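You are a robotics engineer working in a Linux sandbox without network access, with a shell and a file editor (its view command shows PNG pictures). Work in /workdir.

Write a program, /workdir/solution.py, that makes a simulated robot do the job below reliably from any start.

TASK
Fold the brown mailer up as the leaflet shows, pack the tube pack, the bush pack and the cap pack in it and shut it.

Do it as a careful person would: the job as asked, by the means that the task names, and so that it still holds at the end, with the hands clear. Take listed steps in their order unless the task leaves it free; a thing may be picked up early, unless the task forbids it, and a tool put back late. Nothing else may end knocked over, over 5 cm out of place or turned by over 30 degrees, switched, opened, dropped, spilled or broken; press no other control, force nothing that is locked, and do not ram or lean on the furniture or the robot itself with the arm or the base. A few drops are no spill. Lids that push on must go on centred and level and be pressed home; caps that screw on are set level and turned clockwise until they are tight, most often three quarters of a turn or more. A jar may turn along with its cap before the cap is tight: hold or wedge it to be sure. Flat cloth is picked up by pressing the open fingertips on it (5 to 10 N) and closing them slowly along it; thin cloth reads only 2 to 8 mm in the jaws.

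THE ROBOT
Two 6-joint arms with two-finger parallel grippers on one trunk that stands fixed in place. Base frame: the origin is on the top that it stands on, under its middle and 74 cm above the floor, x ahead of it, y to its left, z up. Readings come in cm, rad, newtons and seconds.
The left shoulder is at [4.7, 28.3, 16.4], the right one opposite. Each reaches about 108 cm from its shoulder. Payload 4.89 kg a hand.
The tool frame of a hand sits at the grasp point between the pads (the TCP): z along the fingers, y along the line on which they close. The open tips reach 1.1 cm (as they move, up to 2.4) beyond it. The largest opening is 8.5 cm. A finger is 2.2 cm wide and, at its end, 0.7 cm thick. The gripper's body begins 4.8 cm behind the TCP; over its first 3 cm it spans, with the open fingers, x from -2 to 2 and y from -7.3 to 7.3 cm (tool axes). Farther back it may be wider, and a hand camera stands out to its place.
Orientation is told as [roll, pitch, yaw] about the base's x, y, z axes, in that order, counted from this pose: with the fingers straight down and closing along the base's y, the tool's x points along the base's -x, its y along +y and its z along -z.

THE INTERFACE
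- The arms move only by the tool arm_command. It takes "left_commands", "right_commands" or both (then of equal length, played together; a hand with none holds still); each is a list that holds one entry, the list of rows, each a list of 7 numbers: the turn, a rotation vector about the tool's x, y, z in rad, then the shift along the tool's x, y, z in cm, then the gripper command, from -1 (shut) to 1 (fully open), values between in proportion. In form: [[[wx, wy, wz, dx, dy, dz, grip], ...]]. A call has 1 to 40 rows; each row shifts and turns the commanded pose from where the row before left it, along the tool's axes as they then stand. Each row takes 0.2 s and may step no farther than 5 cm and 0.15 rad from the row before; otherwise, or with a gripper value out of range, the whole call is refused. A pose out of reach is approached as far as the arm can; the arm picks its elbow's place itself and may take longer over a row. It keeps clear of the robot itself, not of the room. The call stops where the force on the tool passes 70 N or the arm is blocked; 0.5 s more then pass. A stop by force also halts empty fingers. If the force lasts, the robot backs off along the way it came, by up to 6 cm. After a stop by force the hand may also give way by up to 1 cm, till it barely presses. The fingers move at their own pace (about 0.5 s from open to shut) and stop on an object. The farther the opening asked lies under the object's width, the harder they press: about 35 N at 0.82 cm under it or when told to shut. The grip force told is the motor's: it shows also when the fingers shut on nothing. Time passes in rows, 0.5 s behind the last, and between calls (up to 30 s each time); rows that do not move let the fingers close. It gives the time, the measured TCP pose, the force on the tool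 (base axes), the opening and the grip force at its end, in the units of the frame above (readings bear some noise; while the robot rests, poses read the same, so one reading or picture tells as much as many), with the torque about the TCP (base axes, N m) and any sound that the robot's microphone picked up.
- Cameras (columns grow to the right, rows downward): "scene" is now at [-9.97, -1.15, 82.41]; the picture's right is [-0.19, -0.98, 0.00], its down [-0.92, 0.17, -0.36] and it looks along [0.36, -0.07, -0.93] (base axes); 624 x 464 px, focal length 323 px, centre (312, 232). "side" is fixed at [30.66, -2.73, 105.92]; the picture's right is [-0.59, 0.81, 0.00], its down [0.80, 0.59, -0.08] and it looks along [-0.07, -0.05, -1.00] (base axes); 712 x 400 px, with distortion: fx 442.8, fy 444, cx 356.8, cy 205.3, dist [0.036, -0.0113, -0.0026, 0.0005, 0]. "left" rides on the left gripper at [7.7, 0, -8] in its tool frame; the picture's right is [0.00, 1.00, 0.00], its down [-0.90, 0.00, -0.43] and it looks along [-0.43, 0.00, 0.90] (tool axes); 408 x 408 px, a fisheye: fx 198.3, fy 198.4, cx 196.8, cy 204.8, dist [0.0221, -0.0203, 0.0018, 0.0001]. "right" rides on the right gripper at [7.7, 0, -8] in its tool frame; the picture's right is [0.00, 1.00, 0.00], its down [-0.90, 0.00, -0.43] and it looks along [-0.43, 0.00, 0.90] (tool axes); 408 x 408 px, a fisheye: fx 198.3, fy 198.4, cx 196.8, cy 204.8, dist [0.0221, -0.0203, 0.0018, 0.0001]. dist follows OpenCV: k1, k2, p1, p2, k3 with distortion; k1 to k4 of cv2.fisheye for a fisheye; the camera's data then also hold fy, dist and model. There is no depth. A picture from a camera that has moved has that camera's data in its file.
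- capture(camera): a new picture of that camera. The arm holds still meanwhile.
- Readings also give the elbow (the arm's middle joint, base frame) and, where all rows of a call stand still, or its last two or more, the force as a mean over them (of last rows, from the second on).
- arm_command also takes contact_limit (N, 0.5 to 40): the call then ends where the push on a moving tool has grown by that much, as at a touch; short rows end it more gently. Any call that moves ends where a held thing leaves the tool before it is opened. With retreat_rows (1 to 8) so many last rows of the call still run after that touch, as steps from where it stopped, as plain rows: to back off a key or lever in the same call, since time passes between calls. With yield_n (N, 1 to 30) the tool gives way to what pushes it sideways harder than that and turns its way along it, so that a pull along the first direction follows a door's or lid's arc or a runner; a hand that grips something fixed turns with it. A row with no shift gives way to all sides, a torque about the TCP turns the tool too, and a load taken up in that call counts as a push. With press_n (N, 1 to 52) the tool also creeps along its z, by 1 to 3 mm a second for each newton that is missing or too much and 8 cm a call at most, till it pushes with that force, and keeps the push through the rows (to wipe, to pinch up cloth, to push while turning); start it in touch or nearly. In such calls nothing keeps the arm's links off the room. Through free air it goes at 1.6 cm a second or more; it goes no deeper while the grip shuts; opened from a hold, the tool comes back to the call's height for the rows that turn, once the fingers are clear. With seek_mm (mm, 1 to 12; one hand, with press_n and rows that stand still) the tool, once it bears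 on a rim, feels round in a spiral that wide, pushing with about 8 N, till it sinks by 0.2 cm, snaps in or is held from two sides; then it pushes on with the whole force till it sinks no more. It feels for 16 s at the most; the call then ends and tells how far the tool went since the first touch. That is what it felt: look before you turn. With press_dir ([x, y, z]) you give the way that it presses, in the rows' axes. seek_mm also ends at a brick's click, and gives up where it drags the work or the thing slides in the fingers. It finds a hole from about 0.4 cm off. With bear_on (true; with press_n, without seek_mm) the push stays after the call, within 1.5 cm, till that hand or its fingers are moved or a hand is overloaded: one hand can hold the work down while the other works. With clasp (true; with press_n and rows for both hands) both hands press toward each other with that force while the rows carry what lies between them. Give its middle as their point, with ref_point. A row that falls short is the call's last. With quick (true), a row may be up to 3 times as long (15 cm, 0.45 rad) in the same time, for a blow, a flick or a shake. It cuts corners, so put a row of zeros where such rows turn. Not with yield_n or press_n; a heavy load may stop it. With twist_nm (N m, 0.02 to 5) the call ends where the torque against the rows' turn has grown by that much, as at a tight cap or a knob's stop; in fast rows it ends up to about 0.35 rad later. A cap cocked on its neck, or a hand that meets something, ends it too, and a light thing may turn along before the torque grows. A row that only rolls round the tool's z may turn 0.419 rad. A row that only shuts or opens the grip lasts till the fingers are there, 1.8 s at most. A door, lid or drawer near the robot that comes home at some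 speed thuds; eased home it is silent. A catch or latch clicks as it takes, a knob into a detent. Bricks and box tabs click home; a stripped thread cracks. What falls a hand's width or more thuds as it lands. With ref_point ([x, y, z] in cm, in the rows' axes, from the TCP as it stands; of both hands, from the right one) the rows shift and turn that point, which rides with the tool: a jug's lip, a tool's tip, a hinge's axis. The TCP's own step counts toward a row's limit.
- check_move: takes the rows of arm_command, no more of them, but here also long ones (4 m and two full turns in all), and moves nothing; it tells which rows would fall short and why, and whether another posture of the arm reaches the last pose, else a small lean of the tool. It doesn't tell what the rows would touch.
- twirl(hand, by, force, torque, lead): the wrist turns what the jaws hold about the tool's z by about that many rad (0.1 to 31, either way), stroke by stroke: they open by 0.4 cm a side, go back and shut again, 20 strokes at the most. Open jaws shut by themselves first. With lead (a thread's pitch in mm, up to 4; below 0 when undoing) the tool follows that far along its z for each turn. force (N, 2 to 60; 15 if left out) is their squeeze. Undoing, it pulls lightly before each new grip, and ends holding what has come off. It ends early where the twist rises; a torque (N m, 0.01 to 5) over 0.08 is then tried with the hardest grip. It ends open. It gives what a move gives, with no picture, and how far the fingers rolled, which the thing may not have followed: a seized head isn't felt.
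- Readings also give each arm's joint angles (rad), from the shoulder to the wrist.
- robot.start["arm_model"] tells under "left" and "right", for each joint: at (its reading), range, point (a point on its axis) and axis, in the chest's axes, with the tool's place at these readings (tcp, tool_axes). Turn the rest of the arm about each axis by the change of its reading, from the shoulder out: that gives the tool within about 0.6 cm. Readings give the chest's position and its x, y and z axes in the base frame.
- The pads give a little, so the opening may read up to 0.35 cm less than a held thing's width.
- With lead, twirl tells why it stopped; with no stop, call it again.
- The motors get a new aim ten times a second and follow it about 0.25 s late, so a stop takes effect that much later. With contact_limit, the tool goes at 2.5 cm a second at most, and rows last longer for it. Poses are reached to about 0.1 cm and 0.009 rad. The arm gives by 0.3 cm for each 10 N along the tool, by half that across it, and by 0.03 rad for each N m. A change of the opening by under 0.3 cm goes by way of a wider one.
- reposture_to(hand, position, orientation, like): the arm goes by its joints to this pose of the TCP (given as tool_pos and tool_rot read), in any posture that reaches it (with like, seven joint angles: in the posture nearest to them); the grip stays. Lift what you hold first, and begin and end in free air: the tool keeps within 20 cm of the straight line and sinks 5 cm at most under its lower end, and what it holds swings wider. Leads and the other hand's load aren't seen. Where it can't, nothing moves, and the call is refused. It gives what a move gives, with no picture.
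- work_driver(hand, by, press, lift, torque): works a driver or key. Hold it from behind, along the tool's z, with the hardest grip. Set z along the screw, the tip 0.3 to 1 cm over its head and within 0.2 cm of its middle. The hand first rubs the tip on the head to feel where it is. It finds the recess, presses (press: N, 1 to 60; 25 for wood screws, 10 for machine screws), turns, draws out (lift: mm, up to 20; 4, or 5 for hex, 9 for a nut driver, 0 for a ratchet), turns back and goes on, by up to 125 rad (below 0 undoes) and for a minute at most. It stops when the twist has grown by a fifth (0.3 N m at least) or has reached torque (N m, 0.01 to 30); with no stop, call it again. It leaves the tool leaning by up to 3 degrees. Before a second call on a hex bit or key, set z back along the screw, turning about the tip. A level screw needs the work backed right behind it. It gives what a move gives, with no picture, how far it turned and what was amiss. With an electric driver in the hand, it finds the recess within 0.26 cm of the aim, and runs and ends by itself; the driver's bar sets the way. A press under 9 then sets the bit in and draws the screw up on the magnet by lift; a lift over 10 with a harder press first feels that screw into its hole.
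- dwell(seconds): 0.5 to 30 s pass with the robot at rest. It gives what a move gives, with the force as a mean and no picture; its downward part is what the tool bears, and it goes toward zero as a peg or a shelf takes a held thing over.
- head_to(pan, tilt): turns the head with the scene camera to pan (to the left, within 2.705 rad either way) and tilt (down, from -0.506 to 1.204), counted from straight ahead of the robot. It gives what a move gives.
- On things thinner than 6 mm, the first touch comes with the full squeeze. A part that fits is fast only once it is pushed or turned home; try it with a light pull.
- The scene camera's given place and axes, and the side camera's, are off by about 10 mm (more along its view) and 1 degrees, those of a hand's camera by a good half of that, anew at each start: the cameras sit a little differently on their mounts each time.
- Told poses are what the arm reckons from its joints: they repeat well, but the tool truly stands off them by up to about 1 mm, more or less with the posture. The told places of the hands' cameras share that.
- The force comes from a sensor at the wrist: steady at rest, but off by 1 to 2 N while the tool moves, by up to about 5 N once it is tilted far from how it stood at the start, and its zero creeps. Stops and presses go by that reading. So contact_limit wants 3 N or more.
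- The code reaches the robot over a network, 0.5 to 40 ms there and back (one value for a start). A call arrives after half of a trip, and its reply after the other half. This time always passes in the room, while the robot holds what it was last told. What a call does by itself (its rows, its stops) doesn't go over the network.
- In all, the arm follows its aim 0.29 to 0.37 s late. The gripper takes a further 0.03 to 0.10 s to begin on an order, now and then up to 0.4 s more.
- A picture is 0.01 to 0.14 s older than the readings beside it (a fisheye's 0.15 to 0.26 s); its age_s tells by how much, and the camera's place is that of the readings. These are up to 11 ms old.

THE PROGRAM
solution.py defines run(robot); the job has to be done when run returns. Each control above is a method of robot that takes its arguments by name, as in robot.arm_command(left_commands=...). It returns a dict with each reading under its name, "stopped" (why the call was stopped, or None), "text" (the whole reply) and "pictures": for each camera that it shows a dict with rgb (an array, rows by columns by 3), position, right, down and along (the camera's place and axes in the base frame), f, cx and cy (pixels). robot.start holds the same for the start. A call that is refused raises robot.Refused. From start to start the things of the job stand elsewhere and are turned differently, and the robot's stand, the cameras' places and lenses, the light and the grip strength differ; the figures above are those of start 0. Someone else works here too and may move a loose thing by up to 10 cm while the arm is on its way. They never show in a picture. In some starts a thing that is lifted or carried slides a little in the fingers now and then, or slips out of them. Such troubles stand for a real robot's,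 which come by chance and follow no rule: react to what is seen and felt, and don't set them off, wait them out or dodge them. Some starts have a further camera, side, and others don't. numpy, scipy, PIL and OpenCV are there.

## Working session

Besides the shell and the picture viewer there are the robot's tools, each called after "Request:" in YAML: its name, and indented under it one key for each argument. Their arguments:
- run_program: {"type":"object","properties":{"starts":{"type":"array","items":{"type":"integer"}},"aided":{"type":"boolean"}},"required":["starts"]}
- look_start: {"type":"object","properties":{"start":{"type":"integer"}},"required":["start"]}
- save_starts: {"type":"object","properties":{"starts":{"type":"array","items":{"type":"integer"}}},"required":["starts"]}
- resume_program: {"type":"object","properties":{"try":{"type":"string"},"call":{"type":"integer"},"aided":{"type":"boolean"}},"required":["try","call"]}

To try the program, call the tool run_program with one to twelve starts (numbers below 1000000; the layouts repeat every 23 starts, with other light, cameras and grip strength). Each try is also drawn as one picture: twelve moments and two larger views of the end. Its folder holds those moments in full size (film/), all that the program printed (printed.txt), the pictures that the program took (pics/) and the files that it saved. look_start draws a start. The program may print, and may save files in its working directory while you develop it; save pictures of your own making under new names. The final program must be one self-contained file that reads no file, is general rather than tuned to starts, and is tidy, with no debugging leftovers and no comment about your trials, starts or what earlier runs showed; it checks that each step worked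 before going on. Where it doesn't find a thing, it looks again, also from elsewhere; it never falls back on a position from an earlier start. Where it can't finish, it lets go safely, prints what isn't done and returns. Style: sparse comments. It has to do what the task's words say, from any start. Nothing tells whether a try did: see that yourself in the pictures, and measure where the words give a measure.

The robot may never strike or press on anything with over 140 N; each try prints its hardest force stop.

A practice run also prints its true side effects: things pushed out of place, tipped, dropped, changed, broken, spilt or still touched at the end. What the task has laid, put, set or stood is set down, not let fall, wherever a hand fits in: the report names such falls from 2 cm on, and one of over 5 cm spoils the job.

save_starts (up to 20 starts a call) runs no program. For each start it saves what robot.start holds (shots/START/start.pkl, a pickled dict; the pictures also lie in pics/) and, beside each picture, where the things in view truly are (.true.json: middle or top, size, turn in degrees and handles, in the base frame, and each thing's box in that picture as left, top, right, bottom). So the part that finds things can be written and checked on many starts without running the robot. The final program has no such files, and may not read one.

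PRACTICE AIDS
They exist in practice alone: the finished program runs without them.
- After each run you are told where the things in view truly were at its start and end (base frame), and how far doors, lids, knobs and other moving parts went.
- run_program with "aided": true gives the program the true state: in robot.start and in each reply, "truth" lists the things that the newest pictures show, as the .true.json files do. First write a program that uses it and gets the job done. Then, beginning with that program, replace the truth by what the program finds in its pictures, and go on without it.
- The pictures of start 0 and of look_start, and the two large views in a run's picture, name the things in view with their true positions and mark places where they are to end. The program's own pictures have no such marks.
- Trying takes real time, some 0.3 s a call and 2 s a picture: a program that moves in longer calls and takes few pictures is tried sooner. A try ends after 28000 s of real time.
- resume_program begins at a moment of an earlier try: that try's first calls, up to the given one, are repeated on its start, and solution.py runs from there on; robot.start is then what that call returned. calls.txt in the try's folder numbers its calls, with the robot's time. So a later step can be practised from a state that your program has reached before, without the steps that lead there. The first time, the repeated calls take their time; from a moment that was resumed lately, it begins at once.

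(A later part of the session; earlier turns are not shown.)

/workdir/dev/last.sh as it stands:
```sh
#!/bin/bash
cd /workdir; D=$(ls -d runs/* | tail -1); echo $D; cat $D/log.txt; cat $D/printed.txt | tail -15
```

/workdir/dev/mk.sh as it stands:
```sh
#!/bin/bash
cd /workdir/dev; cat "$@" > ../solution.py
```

```bash
cd /workdir; ls; ls src runs | head -80; wc -l src/*.py; cat src/mk.sh src/last.sh
```

```text
dev
pics
runs
shots
solution.py
src
start0
runs:
003_start20
004_start20
005_start20
006_start20
007_start22
008_start22
009_start22
010_start22
011_start22
012_start22
013_start22
014_start22
015_start22
016_start22
017_start22
018_start22
019_start22
020_start22
021_start0
022_start22
023_start22
024_start10
025_start22
026_start10
027_start10
028_start10
029_start10
030_start10
031_start10
032_start10
033_start10
034_start10
035_start10
036_start10
037_start10
038_start10
039_start10
040_start10
041_start10

src:
core.py
dev.py
fake.py
job.py
last.sh
mk.sh
see.py
x1.py
  241 src/core.py
   57 src/dev.py
   28 src/fake.py
  366 src/job.py
   82 src/see.py
   14 src/x1.py
  788 total
#!/bin/bash
cd /workdir/src; cat core.py see.py job.py "$@" > ../solution.py
#!/bin/bash
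cd /workdir; for D in $(ls -d runs/* | tail -${1:-1}); do echo $D; cat $D/log.txt | cut -c1-200; tail -5 $D/printed.txt; done
```

```bash
cd /workdir/src; cat core.py see.py
```

```text
"""Fold a FEFCO 0427 mailer, pack three small packs in it and shut it. Lengths in cm, angles in degrees."""
import re
from itertools import product

import cv2
import numpy as np
from scipy.spatial.transform import Rotation as Rot, Slerp


class Stuck(Exception):
    """A step could not be done."""


def A(*v):
    return np.array(v, float)


def unit(v):
    return np.asarray(v, float) / np.linalg.norm(v)


def cs(deg):
    return np.cos(np.radians(deg)), np.sin(np.radians(deg))


def rot(axis, deg):
    x, y, z = unit(axis)
    K = np.array([[0, -z, y], [z, 0, -x], [-y, x, 0]])
    c, s = cs(deg)
    return np.eye(3) + s * K + (1 - c) * K @ K


def wrap(deg, period=360):
    return (deg + period / 2) % period - period / 2


X, Y, UP = np.eye(3)
DOWN = np.diag([-1.0, 1.0, -1.0])
SIDE = {'left': 1, 'right': -1}


def other(h):
    return 'left' if h == 'right' else 'right'


def jaws(cm):
    return float(np.clip(cm / 4.25 - 1, -1, 1))


def tip_len(grip):
    return float(np.interp(grip, [-1, -0.5, 0, 0.5, 1], [2.4, 2.33, 2.1, 1.7, 1.1]))


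def by_tips(p, R, gap):
    """A pose is (TCP, axes, grip); this one is given by its fingertips."""
    return p - R[:, 2] * tip_len(jaws(gap)), R, jaws(gap)


def shifted(pose, d):
    return pose[0] + d, pose[1], pose[2]


# ---------------------------------------------------------------- arms

LIMITS = np.array([[-2.967, 2.967], [-1.658, 1.955], [0.035, 2.862], [-1.152, 4.765], [-2.967, 2.967], [-3.054, 3.054]])
POST = [(A(0, 0, 0), A(0, 0, 5), 4.5), (A(-7, 0, 10), A(5, 0, 10), 3), (A(-1, 0, 10), A(-14, 0, 75), 2.5)]


def posture(h, p, R):
    """Joint angles (elbow up) and link capsules for a tool pose, or None."""
    mirror = A(1, -SIDE[h], 1)
    z, x = R[:, 2] * mirror, R[:, 0] * mirror
    w, base = p * mirror - 24.22 * z, A(6, -42, 16.4)
    d = w - base
    r2 = d[0] ** 2 + d[1] ** 2 - 13.4 ** 2
    if r2 < 1:
        return None
    q1 = np.arctan2(d[1], d[0]) - np.arctan2(13.4, np.sqrt(r2))
    f, n = A(np.cos(q1), np.sin(q1), 0), A(-np.sin(q1), np.cos(q1), 0)
    q5 = np.arccos(np.clip(z @ n, -1, 1))
    k = np.cross(z, n) / max(np.sin(q5), 1e-6)
    c = w - 10 * k
    a, b = (c - base) @ f, c[2] - base[2]
    cq = (a * a + b * b - 42.5 ** 2 - 39.2 ** 2) / (2 * 42.5 * 39.2)
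    if abs(cq) > 1:
        return None
    q3 = np.arccos(cq)
    q2 = np.arctan2(a, b) - np.arctan2(39.2 * np.sin(q3), 42.5 + 39.2 * cq)
    q4 = (q2 + q3 + np.arctan2(k[2], k @ f) - 1.8 + np.pi) % (2 * np.pi) + 1.8 - np.pi
    q6 = np.arctan2(np.cross(-k, x) @ z, -k @ x)
    e = base + 42.5 * (np.sin(q2) * f + np.cos(q2) * UP)
    links = [(base - 10 * UP, base + 2 * UP, 6), (base + 3.8 * n, base + 15.8 * n, 6), (base + 13.8 * n, e + 13.8 * n, 5),
             (e + 2.7 * n, e + 14.7 * n, 5.5), (e + 0.7 * n, c - 12.7 * n, 3.8), (c - 14.7 * n, c - 0.7 * n, 4),
             (c - k, c + 11 * k, 4), (w - 2 * z, w + 12 * z, 4)]
    return A(q1, q2, q3, q4, q5, q6), [(u * mirror, v * mirror, r) for u, v, r in links]


def hand_capsules(p, R, grip):
    g = (grip + 1) * 2.125
    parts = [((0, -1.5, -12), (0, -1.5, -8), 3), ((0, 1.5, -12), (0, 1.5, -8), 3), ((7.7, 0, -10), (4, 0, -13), 2.2)]
    for s in (-1, 1):
        parts += [((0, s * 4.3, -8), (0, s * (g + 1.8), -3), 1.8),
                  ((0, s * (g + 0.3), -2), (0, s * (g + 0.3), 1.2 - 0.3 * g), 1.1)]
    return [(p + R @ A(*a), p + R @ A(*b), r) for a, b, r in parts]


def capsules(h, pose):
    arm = posture(h, *pose[:2])
    return (arm[1] if arm else []) + hand_capsules(*pose)


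def gaps(U, V):
    """Clearances between two lists of capsules."""
    a, b, r = (np.array(x)[:, None] for x in zip(*U))
    c, d, q = (np.array(x)[None] for x in zip(*V))
    u, v, w = b - a, d - c, a - c
    uu, vv, uv = (u * u).sum(-1) + 1e-9, (v * v).sum(-1) + 1e-9, (u * v).sum(-1)
    uw, vw = (u * w).sum(-1), (v * w).sum(-1)
    s = np.clip((uv * vw - vv * uw) / (uu * vv - uv * uv + 1e-9), 0, 1)
    t = np.clip((uv * s + vw) / vv, 0, 1)
    s = np.clip((uv * t - uw) / uu, 0, 1)
    return np.linalg.norm(w + s[..., None] * u - t[..., None] * v, axis=-1) - r - q


def margin(h, pose, around=()):
    """Room left (cm) to the joint limits, the robot itself, the table and further capsules."""
    arm = posture(h, *pose[:2])
    if arm is None:
        return -50.0
    q, c = arm[0], arm[1] + hand_capsules(*pose)
    own = gaps(c[5:], c[:5])
    return min(20 * np.minimum(q - LIMITS[:, 0], LIMITS[:, 1] - q).min() - 0.6, 20 * (min(q[4], np.pi - q[4]) - 0.3),
               own[:3, :3].min() - 4.3, own[3:, :3].min() - 3.7, own[3:, 4].min() - 3,
               gaps(c, POST + list(around)).min() - 1, min(min(a[2], b[2]) - r for a, b, r in c[4:11]) - 0.5)


class Leg:
    """Straight piece of a tool path; it rolls the way round that keeps the last joint in its range."""

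    def __init__(self, h, a, b):
        self.a, self.b = a, b
        Q = a[1].T @ b[1]
        n = np.cross(UP, Q[:, 2])
        self.swing = n / (np.linalg.norm(n) + 1e-12) * np.arccos(np.clip(Q[2, 2], -1, 1))
        Q = Rot.from_rotvec(-self.swing).as_matrix() @ Q
        self.roll = np.arctan2(Q[1, 0], Q[0, 0])
        if abs(self.roll) > 0.3:
            arms = [posture(h, *self.at(f)[:2]) for f in np.linspace(0, 1, 7)]
            if all(arms) and np.abs(np.diff([q[5] for q, _ in arms])).max() > 3:
                self.roll -= np.copysign(2 * np.pi, self.roll)

    def at(self, f):
        R = Rot.from_rotvec(self.swing * f) * Rot.from_rotvec(UP * self.roll * f)
        return self.a[0] + (self.b[0] - self.a[0]) * f, self.a[1] @ R.as_matrix(), float(self.b[2])

    def rows(self, step, turn):
        need = max(np.linalg.norm(self.b[0] - self.a[0]) / step, np.hypot(np.linalg.norm(self.swing), self.roll) / turn)
        return max(1, int(np.ceil(need - 1e-6)))


def path_margin(h, way, around=(), enough=-50):
    least = 50
    for a, b in zip(way, way[1:]):
        leg = Leg(h, a, b)
        for f in np.linspace(1, 0, leg.rows(4, 0.35), endpoint=False):
            least = min(least, margin(h, leg.at(f), around))
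            if least < enough:
                return least
    return least


class Bot:
    """Moves the hands along lists of poses and keeps track of what they were told."""

    def __init__(self, robot):
        self.robot, self.last, self.heard = robot, robot.start, ''
        self.cmd = {h: self.pose(h) for h in SIDE}

    def pose(self, h):
        R = Rot.from_euler('xyz', self.last[h + '_tool_rot']).as_matrix() @ DOWN
        return A(*self.last[h + '_tool_pos']), R, jaws(self.opening(h))

    def opening(self, h):
        return self.last[h + '_opening']

    def force(self, h):
        return A(*self.last[h + '_ft_force'])

    def wait(self, seconds):
        self.last = self.robot.dwell(seconds=seconds)

    def over(self, h, pose, z):
        """Way to a pose that crosses over at height z or above."""
        now = self.cmd[h]
        return [shifted(now, UP * max(0, z - now[0][2])), shifted(pose, UP * max(0, z - pose[0][2])), pose]

    def go(self, h, way, **kw):
        self.move({h: way}, **kw)

    def move(self, ways, step=5.0, turn=0.145, **kw):
        path = {h: [self.cmd[h]] for h in ways}
        for i in range(max(map(len, ways.values()))):
            legs = {h: Leg(h, path[h][-1], way[min(i, len(way) - 1)]) for h, way in ways.items()}
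            n = max(leg.rows(step, turn) for leg in legs.values())
            for h, leg in legs.items():
                path[h] += [leg.at(j / n) for j in range(1, n + 1)]
        self.play(path, **kw)
        for h in ways:
            p, R, _ = self.pose(h)
            off = np.linalg.norm(p - self.cmd[h][0])
            if off > 2.2 or np.linalg.norm(self.force(h)) < 2.5 and (
                    off > 0.22 or Rot.from_matrix(R.T @ self.cmd[h][1]).magnitude() > 0.02):
                self.cmd[h] = p, R, self.cmd[h][2]
            if off > 2.2:
                raise Stuck('the %s hand fell short of its aim' % h)

    def play(self, path, **kw):
        def row(a, b):
            return [*map(float, Rot.from_matrix(a[1].T @ b[1]).as_rotvec()), *map(float, a[1].T @ (b[0] - a[0])), b[2]]

        def halfway(a, b):
            return (a[0] + b[0]) / 2, Slerp([0, 1], Rot.from_matrix([a[1], b[1]]))(0.5).as_matrix(), b[2]

        while (n := min(40, len(next(iter(path.values()))) - 1)) > 0:
            rows = {h + '_commands': [[row(P[i], P[i + 1]) for i in range(n)]] for h, P in path.items()}
            self.last = self.robot.arm_command(**rows, **kw)
            self.heard += ''.join(re.findall(r'heard:.*', self.last['text']))
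            why = self.last['stopped']
            if not why:
                self.cmd.update({h: P[n] for h, P in path.items()})
                path = {h: P[n:] for h, P in path.items()}
                continue
            n = min(n, int((re.findall(r'row (\d+)', why) or [n])[0]))
            overload = 'passed its limit' in why
            for h in SIDE if overload else path:
                self.cmd[h] = *self.pose(h)[:2], (path[h][n] if h in path else self.cmd[h])[2]
            if 'held thing' not in why:
                if overload or 'contact_limit' not in kw:
                    raise Stuck('a hand was blocked')
                return
            path = {h: [self.cmd[h], halfway(self.cmd[h], P[n])] + P[n:] for h, P in path.items()}


# ---------------------------------------------------------------- shapes

def blank():
    """Panels as name: (parent, point on the crease, direction away from it, outline).

    The origin is the middle of the base, u runs along the front wall and v towards the lid."""
    def both(half):
        return half + [(-u, v) for u, v in half[::-1]]

    ear = [(10, 6.25), (14.9, 6.25), (15.3, 6.7), (15.3, 10.7), (13, 12), (10, 12.2)]
    panels = {
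        'base': (None, (0, 0), (0, 1), both([(10.33, -5.9), (10.33, 5.9)])),
        'front': ('base', (0, -5.9), (0, -1), both([(0.1, -11.2), (0.85, -11.55), (1.2, -12.4), (10, -12.4), (10, -5.9)])),
        'back': ('base', (0, 5.9), (0, 1), both([(10, 5.9), (10, 12.43)])),
        'lid': ('back', (0, 12.43), (0, 1), both([(9.2, 12.43), (9.2, 23.9)])),
        'tuck': ('lid', (0, 23.9), (0, 1), both([(8.6, 23.9), (8.6, 27.5), (8, 29.1), (6.4, 29.75)]))}
    inner = [(17.51, 5.55), (23.7, 5.25), (23.7, 4.1), (23.95, 4.1), (23.95, 2.2), (23.7, 2.2)]
    sides = {
        'front ear': ('front', 10, [(u, -v) for u, v in ear[::-1]]),
        'back ear': ('back', 10, ear),
        'outer': ('base', 10.33, [(10.33, -6), (16.83, -6), (16.83, 6), (10.33, 6)]),
        'top': ('outer', 16.83, [(16.83, -6), (17.51, -5.55), (17.51, 5.55), (16.83, 6)]),
        'inner': ('top', 17.51, [(u, -v) for u, v in inner] + inner[::-1]),
        'wing': ('lid', 9.2, [(9.2, 12.85), (11, 13.4), (12.3, 14.5), (13.5, 16), (14.5, 17.5), (14.5, 21.4), (9.2, 23.2)])}
    for m, (name, (parent, hinge, outline)) in product((1, -1), sides.items()):
        parent = parent if parent in panels else (parent, m)
        panels[name, m] = parent, (m * hinge, 0), (m, 0), [(m * u, v) for u, v in outline][::m]
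    return panels


class Shape:
    """Hinged flat panels. A state holds x, y, z, yaw and the angles of the creases."""

    def __init__(self, panels, thick, step):
        self.panels, self.thick = panels, thick
        rim, normal, along, fill, owner = [], [], [], [], []
        for i, (_, _, _, outline) in enumerate(panels.values()):
            P = np.array(outline, float)
            for a, b in zip(P, np.roll(P, -1, 0)):
                t, n = unit(b - a), max(1, round(np.linalg.norm(b - a) / step))
                for f in (0, *((np.arange(n) + 0.5) / n)):
                    rim.append((*(a + f * (b - a)), 0))
                    along.append((*t, 0))
                    normal.append((t[1], -t[0], 0) if f else (0, 0, 0))
                    owner.append(i)
            fill += [(*(P.mean(0) + f * (p - P.mean(0))), 0, i) for p in P for f in (0.45, 0.85)]
        self.rim, self.normal, self.along, self.owner, self.fill = map(np.array, (rim, normal, along, owner, fill))

    def frames(self, state):
        F = {None: (rot(UP, state['yaw']), A(state['x'], state['y'], state.get('z', 0) + self.thick / 2))}
        for name, (parent, at, out, _) in self.panels.items():
            R, t = F[parent]
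            Q, at = rot((out[1], -out[0], 0), state.get(name, 0)), A(*at, 0)
            F[name] = R @ Q, t + R @ (at - Q @ at)
        return [np.array(x[1:]) for x in zip(*F.values())]

    def place(self, state, points, owner):
        R, t = self.frames(state)
        return np.einsum('nij,...nj->...ni', R[owner], points) + t[owner]

    def faces(self):
        return np.array([self.rim + s * self.thick / 2 * UP for s in (-1, 1)])

    def mask(self, view, state):
        q = np.round(view.project(self.place(state, self.faces(), self.owner)).clip(-2000, 2000) * 8).astype(np.int32)
        mask = np.zeros(view.rgb.shape[:2], np.uint8)
        for i in range(len(self.panels)):
            low, high = q[:, self.owner == i]
            for polygon in (low, high, cv2.convexHull(np.vstack([low, high])) if len(self.panels) == 1 else high):
                cv2.fillPoly(mask, [polygon], 1, shift=3)
        return mask


def box(length, width, height):
    outline = [(a * length / 2, b * width / 2) for a, b in ((1, -1), (1, 1), (-1, 1), (-1, -1))]
    return Shape({'body': (None, (0, 0), (0, 1), outline)}, height, 0.4)


MAILER = Shape(blank(), 0.3, 0.8)
PACKS = {'tube': (13.5, 3.4, 1.7), 'bush': (7.0, 4.2, 1.7), 'cap': (6.6, 4.2, 1.7)}
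```

```bash
cd /workdir/src; cat job.py
```

```text
# ---------------------------------------------------------------- the job

WORK = 29.5


class Job:
    def __init__(self, robot):
        self.robot, self.bot = robot, Bot(robot)
        self.state = {}

    # ---- poses in the mailer's frame; side m = 1 belongs to the left hand, m = -1 to the right

    def at(self, u, v, z, cam, az=0, lean=0, pitch=0, gap=0, m=1, where=None):
        """Fingertips at a point, the hand's camera towards cam, its wrist leaning towards az and pitched to the front."""
        if m < 0:
            u, cam, az = -u, 180 - cam, 180 - az
        x, y, yaw = where or self.where()
        M, (c, s) = rot(UP, yaw), cs(az)
        R = M @ rot((-s, c, 0), lean) @ rot(X, pitch) @ rot(UP, cam + 180) @ DOWN
        return by_tips(A(x, y, 0) + M @ A(u, v, z), R, gap)

    def where(self):
        return self.state['x'], self.state['y'], self.state['yaw']

    def hand(self, m):
        return 'left' if m > 0 else 'right'

    def rest(self, h):
        return A(38, 30 * SIDE[h], 28), DOWN, 1

    def approach(self, plan, z):
        """Take the hands to the poses that plan() gives, again if the mailer is no longer where it was."""
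        for _ in range(4):
            before = A(*self.where())
            self.bot.move({h: self.bot.over(h, pose, z) for h, pose in plan().items()})
            self.look()
            if np.abs((A(*self.where()) - before) * (1, 1, 0.3)).max() < 1:
                return
        raise Stuck('the mailer does not stay in place')

    # ---- lifting a flat panel by its edge

    def edge(self, hinge, out, r, m=1):
        """Poses of a finger's flat side on a panel's edge, by the panel's angle and the push in cm."""
        def pose(a, push, z=0.0):
            c, s = cs(a)
            u, v = A(*hinge) + A(*cs(out)) * (r * c + 1.1 - push + 0.2 * s)
            return self.at(u, v, z + (r - 0.008 * a) * s, out, m=m)
        return pose

    def lift(self, h, edge, force):
        bot = self.bot
        bot.go(h, [edge(0, 2.2, 1)])
        bot.go(h, [edge(0, 2.2, 0.05)] * 2, step=0.3)
        z = self.ground = bot.pose(h)[0][2] - tip_len(-1) - 0.3
        push, outward = force / 30, unit(edge(0, 0)[0] - edge(0, 1)[0])
        bot.go(h, [edge(0, 2.2, 0.7), edge(0, -0.8, 0.7)])
        bot.go(h, [edge(0, -0.8, z), edge(0, push, z), edge(0, push, z)], step=0.3)
        for _ in range(4):
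            felt = bot.force(h) @ outward
            if felt > 0.7 * force:
                break
            push += (force - felt) / 30 if felt > 2 else 0.45
            bot.go(h, [edge(0, push, z)] * 2, step=0.3)
        bot.go(h, [edge(a, push + 0.002 * a, z) for a in (*np.arange(1.5, 16, 2), *range(18, 89, 5))])

    # ---- front and back walls

    def raise_front(self):
        bot, plan = self.bot, {}

        def option(w, u, v, cam, lean):
            hold, edge = (lambda z: self.at(u, v, z, cam, *lean)), self.edge((u, -5.9), 270, 6.5)
            room = min(margin(w, edge(*x), capsules(other(w), hold(0))) for x in ((0, -1), (88, 0)))
            return min(room, margin(other(w), hold(0)), 4), w, hold, edge

        def hover():
            options = product(SIDE, (-6, -3.5, 3.5, 6), (2, 4.3), (0, 180), ((0, 0), (20, 12), (160, 12), (90, 12)))
            _, plan['w'], plan['hold'], plan['edge'] = max((option(*o) for o in options), key=lambda o: o[0])
            return {other(plan['w']): plan['hold'](2), plan['w']: plan['edge'](0, 2.2, 2)}

        self.approach(hover, 14)
        w, hold, edge = plan['w'], plan['hold'], plan['edge']
        bot.go(other(w), [hold(1), hold(-0.9), hold(-0.9)], step=0.3)
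        self.lift(w, edge, 11)
        bot.move({w: [edge(88, -3), edge(88, -7.5), edge(88, -7.5, 4)], other(w): [hold(-0.9), hold(-0.9), hold(10)]}, step=3)
        self.state['front'] = 42
        return SIDE[w]

    def grip_front(self, m):
        bot, w = self.bot, self.hand(m)
        G = lambda v, z, gap: self.at(5, v, z - tip_len(jaws(gap)), 0, gap=gap, m=m)
        self.approach(lambda: {w: G(-8.3, 9.5, 8.5), other(w): self.rest(other(w))}, 13)
        bot.go(w, [G(-8.3, 3.2, 8.5)], step=3)
        bot.go(w, [G(-8, 3.2, 5.5), G(-7, 3.3, 3), G(-5.9, 3.5, 0), G(-5.9, 3.5, 0), G(-5.9, 3.6, 0)], step=0.6)

    def drag(self, m, x, let_go=True):
        """Bring the mailer, held by its front wall, square in front of the robot."""
        G = lambda v, z, gap, *where: self.at(5, v, z - tip_len(jaws(gap)), 0, gap=gap, m=m, where=where)
        mid = max(self.state['x'], min(x, 32)), *self.where()[1:]
        self.state.update(x=x, y=0, yaw=90)
        self.bot.go(self.hand(m), [G(-5.9, 3.6, 0, *mid), G(-5.9, 3.6, 0)], step=1.5, turn=0.06)
        if let_go:
            self.bot.go(self.hand(m), [G(-7.5, 3.4, 5.5), G(-8.3, 3.2, 8.5), G(-8.3, 3.2, 8.5), G(-8.3, 10, 8.5)], step=2)

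    def raise_back(self, m):
        """Crease the back wall by pinning it down and swinging the base over it."""
        bot, w, h = self.bot, self.hand(m), self.hand(-m)
        self.grip_front(m)
        self.drag(m, 36.5, let_go=False)
        hold = lambda z, v=11.3: self.at(5, v, z, 90, 80, 32, m=-m)
        bot.go(h, bot.over(h, hold(1.2), 14))
        bot.go(h, [hold(-0.1)] * 2, step=0.3)

        def swing(a):
            lean, (c, s) = np.interp(a, [70, 140], [0, 30]), cs(a)
            return self.at(5, 5.9 - 11.8 * c + 1.15 * cs(lean)[1], 0.15 + 11.8 * s + 1.15 * cs(lean)[0], 0, 90, lean, m=m)

        bot.go(w, [swing(a) for a in range(0, 121, 5)])
        bot.go(h, [hold(2, 13), self.at(13, 19, 5, 90, 80, 25, m=-m), self.at(15, 19, 18, 90, m=-m),
                   self.at(26, 4, 24, 90, m=-m)], step=3)
        bot.go(w, [swing(a) for a in range(125, 141, 5)])
        bot.wait(5)
        bot.go(w, [swing(a) for a in range(140, -1, -5)])
        self.drag(m, WORK + 1.3)
        self.state.update(x=WORK, front=46, back=66)

    def hold_flap(self, m, worker):
        """Pin the flat side flap m with two fingertips while the other hand goes to its start."""
        h, hold = self.hand(m), lambda z: self.at(16.3, 0, z, 270, gap=6.8, m=m)
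        self.approach(lambda: {h: hold(2), other(h): worker()}, 16)
        self.bot.go(h, [hold(1), hold(-0.9), hold(-0.9)], step=0.3)

    def leave_flap(self, m):
        way = [self.at(16.3, 0, z, 270, gap=gap, m=m) for z, gap in ((0.3, 6.8), (0.8, 7.4), (12, 7.4))]
        self.bot.go(self.hand(m), way, step=3)

    def set_front(self, m):
        """Fold the front wall well past upright, so that it springs back to upright."""
        bot, w = self.bot, self.hand(m)

        def push(a):
            c, s = cs(a)
            if a < 90:
                return self.at(3, -6.6 - 6.4 * c - 0.15 * s, max(0.5, 6.5 * s - 1.8), 0, m=m)
            return self.at(3, -6.4 - 5 * c - 0.15 * s, 0.15 + 5 * s - 0.15 * c, 0, m=m)

        bot.go(w, bot.over(w, push(15), 10))
        bot.go(w, [push(a) for a in (*range(40, 151, 10), 154, 154)])
        bot.wait(5)
        bot.go(w, [push(a) for a in (*range(144, 59, -12), 60)])
        self.state.update({'front': 86, ('front ear', 1): -12, ('front ear', -1): -12})

    # ---- ears and side walls

    def back_ear(self, m):
        bot, w = self.bot, self.hand(m)

        def push(a):
            (c, s), gap = cs(a), np.interp(a, [0, 90, 130], [8.5, 4.5, 2.5])
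            v = 6.05 - 4.2 * s + np.interp(a, [60, 110], [0, 0.4]) - gap / 2
            return self.at(11.3 + 4.2 * c + 0.15 * s, v, np.interp(a, [30, 90], [1.4, 2.3]), 0,
                           np.interp(a, [80, 130], [0, -50]), 12, gap=gap, m=m)

        behind = lambda u, v, z: self.at(u, v - 4.25, z, 0, 0, 12, gap=8.5, m=m)
        bot.go(w, bot.over(w, behind(17.5, 7, 9), 12) + [behind(16.5, 9.3, 4), behind(15.3, 9.3, 1.5)], step=4)
        bot.go(w, [push(a) for a in (*range(0, 91, 15), 100, 115, 130, 130)], step=1.5)
        bot.wait(3)
        bot.go(w, [push(a) for a in range(115, 59, -18)] + [self.at(16, v, z, 0, gap=4, m=m) for v, z in ((-0.5, 3), (-1.5, 10))], step=2)
        self.state.update({'back': 60, ('back ear', m): 73})

    def front_ear(self, m):
        bot, w = self.bot, self.hand(m)

        def twist(a, gap=0.5, z=2.8, dv=0):
            c, s = cs(a)
            return self.at(10 + 4.2 * c, -5.9 + 4.2 * s + dv, z, a, gap=gap, m=m)

        bot.go(w, bot.over(w, twist(0, 5, 8.5, -1), 9) + [twist(0, 5, dv=-1), twist(0, 2.5, dv=-0.5), twist(0), twist(0)], step=4)
        bot.go(w, [twist(a) for a in range(8, 153, 8)])
        bot.wait(4)
        bot.go(w, [twist(a) for a in range(144, 87, -8)] + [twist(88, 2), twist(88, 2), twist(88, 2, 9)])
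        self.state['front ear', m] = 86

    def crease_inner(self, m):
        bot, w, edge = self.bot, self.hand(m), self.edge((16.83, 0), 0, 6.87, m)
        bot.go(w, bot.over(w, edge(0, 2.2, 1.2), 11))
        self.lift(w, edge, 13)

        def push(a):
            c, s = cs(a)
            return self.at(18.2 + 4.8 * c + 0.15 * s, -2.5, 0.15 + 4.8 * s - 0.15 * c, 0, m=m)

        bot.go(w, [self.at(19.5, -1.5, 6, 0, m=m)] + [push(a) for a in (*range(90, 146, 11), 150, 150)], step=2)
        bot.go(w, [self.at(u, v, z, 0, m=m) for u, v, z in ((16, -2.5, 5), (19, -2.5, 5), (23.2, -1, 4.5))], step=2)
        self.state['inner', m] = 75

    def crease_outer(self, m):
        bot, w, edge, z = self.bot, self.hand(m), self.edge((10.33, -1), 0, 7.33, m), self.ground
        bot.go(w, [self.at(23.2, -1, 1, 0, m=m), edge(0, -1, z + 0.5)], step=2)
        bot.go(w, [edge(0, -0.8, z), edge(0, 0.3, z), edge(0, 0.3, z)], step=0.3)
        bot.go(w, [edge(a, 0.3 + 0.002 * a, z) for a in (*np.arange(1.5, 16, 2), *range(18, 89, 5))])
        bot.go(w, [edge(88, -2), edge(88, -7), edge(88, -7, 5)], step=3)
        self.state['outer', m] = 42

    def lid_pose(self, m, v, z, gap=8.5):
        return self.at(4.5, v - gap / 2, z, 0, gap=gap, m=m)

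    def hold_lid(self, m):
        bot, h = self.bot, self.hand(m)
        self.approach(lambda: {h: self.lid_pose(m, 21.5, 24)}, 28)
        way = [(21.5, 17.5), (17, 17.5), (13, 19.5), (6.5, 20.5), (6.5, 20.5, 6), (6.5, 20.5, 3.5), (6.5, 20.5, 1.5),
               (6.35, 20.5, 0), (6.35, 20.5, 0), (6.35, 20.25, 0), (6.35, 20.25, 0)]
        bot.go(h, [self.lid_pose(m, *x) for x in way], step=2)
        self.state['back'] = 86

    def leave_lid(self, m):
        way = [(6.35, 20.5, 0), (8.3, 20.5, 4), (8.3, 20.5, 4), (8.3, 27, 4)]
        self.bot.go(self.hand(m), [self.lid_pose(m, *x) for x in way] + [self.at(22, -1, 26, 0, m=m)], step=3)

    def roll(self, m):
        """Roll the inner wall over the ears, keep it loosely between the pads and seat its tabs with the palm."""
        bot, w = self.bot, self.hand(m)

        def P(u, z, lean, gap, finger=1):
            (c, s), half = cs(lean), finger * max(gap, 1) / 2
            return self.at(u - half * c, 2.5, z + half * s + 0.9, 90, 0, lean, 33, gap, m)

        lead = lambda *x: P(*x, finger=-1)
        bot.go(w, bot.over(w, lead(17.5, 13, 15, 7.5), 14) + [lead(17.5, 9.3, 20, 7.5)])
        bot.go(w, [lead(12.5, 9.3, 33, 7.5), lead(11.3, 8.3, 35, 7.5)] + [lead(10.5, 7.5, 35, gap) for gap in (7.5, 6.3, 5.1, 4.1)]
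               + [P(12.1, 5.1, 35, 4.1), P(10.6, 5.1, 30, 4.6), P(10.55, 4.9, 15, 4.2), P(10.55, 4.5, 0, 3.7)], step=1, turn=0.1)
        bot.heard = ''
        bot.go(w, [P(10.5, z, 0, gap) for z, gap in ((3.8, 2.9), (3.3, 2.2), (2.5, 1.6), (1.7, 1.6), (1.7, 0.9), (1.7, 0.9))], step=0.4)
        bot.go(w, [P(10.5, -0.6, 0, 0.9)] * 3, step=0.2)
        bot.go(w, [P(10.5, 1.7, 0, 0.9), P(10.5, 1.7, 0, 2.5), P(10.5, 1.7, 0, 2.5)], step=1)
        self.state.update({(name, m): 90 for name in ('outer', 'top', 'inner', 'front ear', 'back ear')})
        return bot.heard.count('click')

    def wall_pose(self, m, gap, back=0):
        return self.at(10, -0.35 * back, 3 + back, 90, pitch=20, gap=gap, m=m)

    def hold_wall(self, m):
        self.bot.go(self.hand(m), [self.wall_pose(m, gap) for gap in (3, 1.5, 0, 0)], step=2)

    def square_up(self, m):
        self.state.update(x=WORK, y=0, yaw=90)
        self.bot.go(self.hand(m), [self.wall_pose(m, 0)], step=1, turn=0.06)

    def leave_wall(self, m):
        self.bot.go(self.hand(m), [self.wall_pose(m, 3, back) for back in (0, 0, 8)], step=3)

    # ---- lid

    def fold_tuck(self, m):
        bot, w = self.bot, self.hand(m)

        def twist(a, gap=0.5, r=2.4):
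            c, s = cs(a - 6)
            return self.at(4, 7.8 - r * s, 18 + r * c, 0, pitch=a - 6, gap=gap, m=m)

        bot.go(w, bot.over(w, twist(6, 8.5, 8), 27) + [twist(6, 8.5)])
        bot.go(w, [twist(6, 4), twist(0, 1.5), twist(0), twist(0)] + [twist(a) for a in range(8, 113, 8)])
        bot.wait(2)
        bot.go(w, [twist(a) for a in range(104, 63, -8)] + [twist(62, 2.5), twist(62, 2.5), twist(62, 2.5, 9),
                                                           self.at(18, -8, 24, 0, pitch=30, gap=2.5, m=m)])
        self.state['tuck'] = 62

    def wing_pose(self, m, fold, lid, gap=0.5, back=0, dv=0):
        x, y, yaw = self.where()
        M, L, (c, s) = rot(UP, yaw), rot(X, lid), cs(48)
        W = L @ rot(UP, -m * fold)
        along, top = -W @ A(m * c, 0, s), W @ A(-m * s, 0, c)
        p = A(0, 5.9 + dv, 6.65) + L @ A(m * 9.2, 0, 7) + W @ A(m * 2.6, 0, 0) - along * back
        return by_tips(A(x, y, 0) + M @ p, M @ np.column_stack([top, np.cross(along, top), along]), gap)

    def fold_wings(self):
        """Both hands turn the wings in and draw the lid forward by them until they are inside the side walls."""
        bot = self.bot

        def both(way):
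            bot.move({self.hand(m): [self.wing_pose(m, *x) for x in way] for m in (1, -1)}, step=3)

        self.approach(lambda: {self.hand(m): self.wing_pose(m, 0, 0, 6, 6, 0.7) for m in (1, -1)}, 22)
        both([(0, 0, 6, 0, 0.7), (0, 0, 3, 0, 0.5), (0, 0, 1.5), (0, 0), (0, 0)] + [(a, 0) for a in (*range(8, 97, 8), 100)])
        both([(97, 0, 0)] * 3)
        both([(97, a, 0) for a in range(5, 26, 5)] + [(95, a, 0) for a in range(30, 51, 5)] + [(92, 52, 0)])
        bot.wait(2)
        both([(92, 52, 2)] * 3 + [(92, 50, 2, 7)])
        bot.move({self.hand(m): [self.at(20, -16, 20, 90, pitch=50, m=m)] for m in (1, -1)})
        self.state.update({'lid': 32, ('wing', 1): 83, ('wing', -1): 83})

    def shut(self, m):
        """Two fingertips, one on the lid and one on the tuck, steer the tuck inside the front wall."""
        bot, w, h = self.bot, self.hand(m), self.hand(-m)

        def straddle(lid, tuck, wider=0, back=0):
            way = lambda a: A(-cs(a)[1], cs(a)[0])
            pitch = lid + tuck / 2 - 90
            v, z = A(6.3, 6.65) + 11.47 * way(lid) + (back - 4 * cs(tuck / 2)[1]) * way(pitch)
            return self.at(2, v, z, 0, pitch=pitch, gap=8 * cs(tuck / 2)[0] + 0.3 + wider, m=m)

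        def press(lid, gap=7.5):
            c, s = cs(lid)
            return self.at(2, 6.3 - 7.5 * s + 0.15 * c - gap / 2, 6.8 + 7.5 * c + 0.15 * s, 0, gap=gap, m=m)

        stop = lambda v, z: self.at(7, v, z, 0, 80, 22, m=-m)
        self.approach(lambda: {w: straddle(27, 66, 1.5, 5), h: stop(10, 6)}, 24)
        bot.move({w: [straddle(27, 66, 1.5)], h: [stop(7.3, 3)]}, step=2)
        bot.go(w, [straddle(*x) for x in ((30, 75), (36, 88), (45, 105), (55, 110), (61, 110), (67, 108))], step=1, turn=0.08)
        bot.go(w, [press(68, 6), press(70)], step=1, turn=0.08)
        bot.go(w, [press(a) for a in (80, 88, 92, 92)], step=0.4)
        bot.wait(8)
        bot.go(w, [press(a) for a in (88, 80, 60)], step=0.4)
        bot.move({w: [self.at(12, -4, 22, 0, gap=8.5, m=m), self.rest(w)], h: [stop(10, 14), self.rest(h)]})
        self.state.update({'lid': 94, 'tuck': 85, ('wing', 1): 89, ('wing', -1): 89})

    def survey(self):
        bot = self.bot
        bot.move({h: bot.over(h, (A(30, 17 * m, 30), DOWN, -1), 40) for h, m in SIDE.items()})
        self.robot.head_to(pan=0, tilt=1.2)
        self.look()
        square = (0, 0, 90)
        bot.move({h: [self.at(22, -36, 22, 0, 300, 15, m=m, where=square)] for h, m in SIDE.items()})
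        self.look()

    def run(self):
        self.survey()
        m = self.raise_front()
        self.raise_back(m)
        self.hold_flap(1, lambda: self.at(3, -13, 9, 0, m=-1))
        self.set_front(-1)
        self.back_ear(-1)
        self.front_ear(-1)
        self.leave_flap(1)
        self.hold_flap(-1, lambda: self.at(19, 0, 12, 0))
        self.back_ear(1)
        self.front_ear(1)
        self.look()
        self.crease_inner(1)
        self.crease_outer(1)
        self.leave_flap(-1)
        self.hold_lid(-1)
        self.look()
        self.roll(1)
        self.hold_wall(1)
        self.leave_lid(-1)
        self.square_up(1)
        self.look()
        self.crease_inner(-1)
        self.crease_outer(-1)
        self.look()
        self.roll(-1)
        self.leave_wall(-1)
        self.look()
        self.fold_tuck(-1)
        self.leave_wall(1)
        self.fold_wings()
        self.shut(-1)
        self.look()


def run(robot):
    Job(robot).run()
```

```bash
cd /workdir/src; cat dev.py x1.py fake.py
```

```text
# ---- development wrapper
import sys, pickle, time, traceback
_LOG = open('log.txt', 'w')
def log(*a): print(*a, file=_LOG, flush=True)
NAMES = {'front wall': 'front', 'back wall': 'back', 'lid': 'lid', 'tuck flap': 'tuck'}
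for _s, _m in (('right', 1), ('left', -1)):
    for _a, _b in (('front ear', 'front ear'), ('back ear', 'back ear'), ('outer wall', 'outer'), ('wall top', 'top'), ('inner wall', 'inner'), ('lid wing', 'wing')): NAMES[_s + ' ' + _a] = (_b, _m)
def short(k): return k[:2].upper() if isinstance(k, str) else ''.join(w[0] for w in k[0].split()).upper() + '+-'[k[1] < 0]
def truth(r): return {t['name'].replace('brown mailer ', ''): t for t in r.get('truth', [])}
def true_state(r):
    t = truth(r); s = {NAMES[k]: t[k]['now'] for k in NAMES if k in t}
    if 'brown mailer' in t: m = t['brown mailer']; s.update(x=m['centre'][0], y=m['centre'][1], yaw=m['yaw'])
    return s
class Count:
    def __init__(s, r): s._r = r; s.n = 0; s.start = r.start; s.Refused = r.Refused; s.known = {}; s.shown = {}
    def __getattr__(s, k):
        def f(**kw):
            s.n += 1; r = getattr(s._r, k)(**kw); s.reply = r; s.known.update(true_state(r))
            if r.get('stopped') and 'held thing' not in r['stopped']: log('   STOP', r['stopped'][:90])
            return r
        return f
    def news(s):
        out = ''
        if 'x' in s.known and any(abs(s.known[k] - s.shown.get(k, 999)) > t for k, t in (('x', 0.25), ('y', 0.25), ('yaw', 1.1))):
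            out += '@%.1f,%.1f,%.0f ' % tuple(s.known[k] for k in ('x', 'y', 'yaw')); s.shown.update({k: s.known[k] for k in ('x', 'y', 'yaw')})
        for k in NAMES.values():
            if k in s.known and abs(s.known[k] - s.shown.get(k, 0)) > 2.5: out += '%s=%.0f ' % (short(k), s.known[k]); s.shown[k] = s.known[k]
        return out
def caller():
    f = sys._getframe(2)
    while f.f_code.co_name in ('go', 'move', '_move', 'both', '<lambda>', 'approach'): f = f.f_back
    return '%s+%d' % (f.f_code.co_name, f.f_lineno - f.f_code.co_firstlineno)
_play = Bot.play
def _devplay(s, path, **kw):
    tag = caller()
    for h, P in path.items():
        o = other(h); ms = [margin(h, x, capsules(o, path[o][i] if o in path else s.cmd[o])) for i, x in enumerate(P)]
        if min(ms) < 0.3: log('   MARGIN', tag, h, int(np.argmin(ms)), len(P), round(min(ms), 1), np.round(P[int(np.argmin(ms))][0], 1))
    heard = s.heard
    try: _play(s, path, **kw)
    finally:
        msg = ''
        for h in path:
            e = s.pose(h)[0] - s.cmd[h][0]; f = s.force(h); msg += ' ' + h[0]
            if np.linalg.norm(e) > 0.25: msg += ' e' + ','.join('%.1f' % x for x in e)
            if np.linalg.norm(f) > 3: msg += ' F' + ','.join('%.0f' % x for x in f)
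            if abs(s.opening(h) - (s.cmd[h][2] + 1) * 4.25) > 0.12: msg += ' op%.2f' % s.opening(h)
        if not QUIET: log('#%d' % s.robot.n, tag + msg, s.robot.news(), s.heard[len(heard):], '' if 'held thing' not in (s.last['stopped'] or '') else 'LEFT')
Bot.play = _devplay
QUIET = False
def run(robot):
    t0 = time.time()
    try: main(Count(robot))
    except Exception: log(''.join(traceback.format_exc().splitlines(True)[-9:]))
    log('real', round(time.time() - t0))
class Aided(Job):
    k = 0
    def look(s):
        if 'FAKE' in globals():
            if not s.state: s.state.update({k: v for k, v in true_state(s.robot.start).items() if k in ('x', 'y', 'yaw')})
            return
        pics = {}; seen = {}; things = {}
        if not s.k: log('pictures in reply', list(s.bot.last.get('pictures', {})))
        for c in ('scene', 'left', 'right'):
            r = s.robot.capture(camera=c); pics[c] = {k: r['pictures'][c][k] for k in r['pictures'][c]}; seen.update(true_state(r)); things.update(truth(r))
        pickle.dump(dict(pics=pics, seen=seen, known=dict(s.robot.known), things=things, expect=dict(s.state), poses={h: s.bot.pose(h) for h in SIDE}), open('look%02d.pkl' % s.k, 'wb'))
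        s.k += 1; s.state.update({k: s.robot.known[k] for k in ('x', 'y', 'yaw')})
        log('#%d look %d t=%.0f' % (s.robot.n, s.k - 1, r['clock']), s.robot.news())
def main(robot): Aided(robot).run()
import sys,pickle,json,glob
FAKE=True
exec(open('/workdir/solution.py').read().replace("open('log.txt', 'w')","sys.stdout"))
QUIET=len(sys.argv)<3
class Fake:
    class Refused(Exception): pass
    def __init__(s,n):
        s.start=pickle.load(open(f'/workdir/shots/{n}/start.pkl','rb')); s.t=0
        T={}
        for k in (n+46,n+23,n):
            for f in glob.glob(f'/workdir/shots/{k}/pics/*.true.json'):
                for t in json.load(open(f))['things']: T[t['name']]=t
        s.start['truth']=list(T.values()); s.r=dict(s.start)
        s.P={h:[A(*s.r[h+'_tool_pos']),Rot.from_euler('xyz',s.r[h+'_tool_rot']).as_matrix()@DOWN] for h in SIDE}
    def arm_command(s,**k):
        n=0
        for h in SIDE:
            for row in k.get(h+'_commands',[[]])[0]:
                p,R=s.P[h]; assert np.linalg.norm(row[3:6])<=5.001 and np.linalg.norm(row[:3])<=0.1501,row
                s.P[h]=[p+R@A(*row[3:6]),R@Rot.from_rotvec(row[:3]).as_matrix()]; s.r[h+'_opening']=(row[6]+1)*4.25
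            n=max(n,len(k.get(h+'_commands',[[]])[0]))
            s.r[h+'_tool_pos']=list(s.P[h][0]); s.r[h+'_tool_rot']=list(Rot.from_matrix(s.P[h][1]@DOWN).as_euler('xyz'))
        s.t+=n*0.2+0.5; s.r['text']=''; s.r['stopped']=None; s.r['clock']=s.t
        return dict(s.r)
    def dwell(s,seconds): s.t+=seconds; return dict(s.r)
    def head_to(s,**k): return dict(s.r)
for n in (range(23) if sys.argv[1]=='all' else sys.argv[1].split(',')):
    print('start',n); f=Fake(int(n)); run(f); print('time',round(f.t))
```

```bash
cd /workdir/src; ./mk.sh dev.py x1.py
```

```text
(no output)
```

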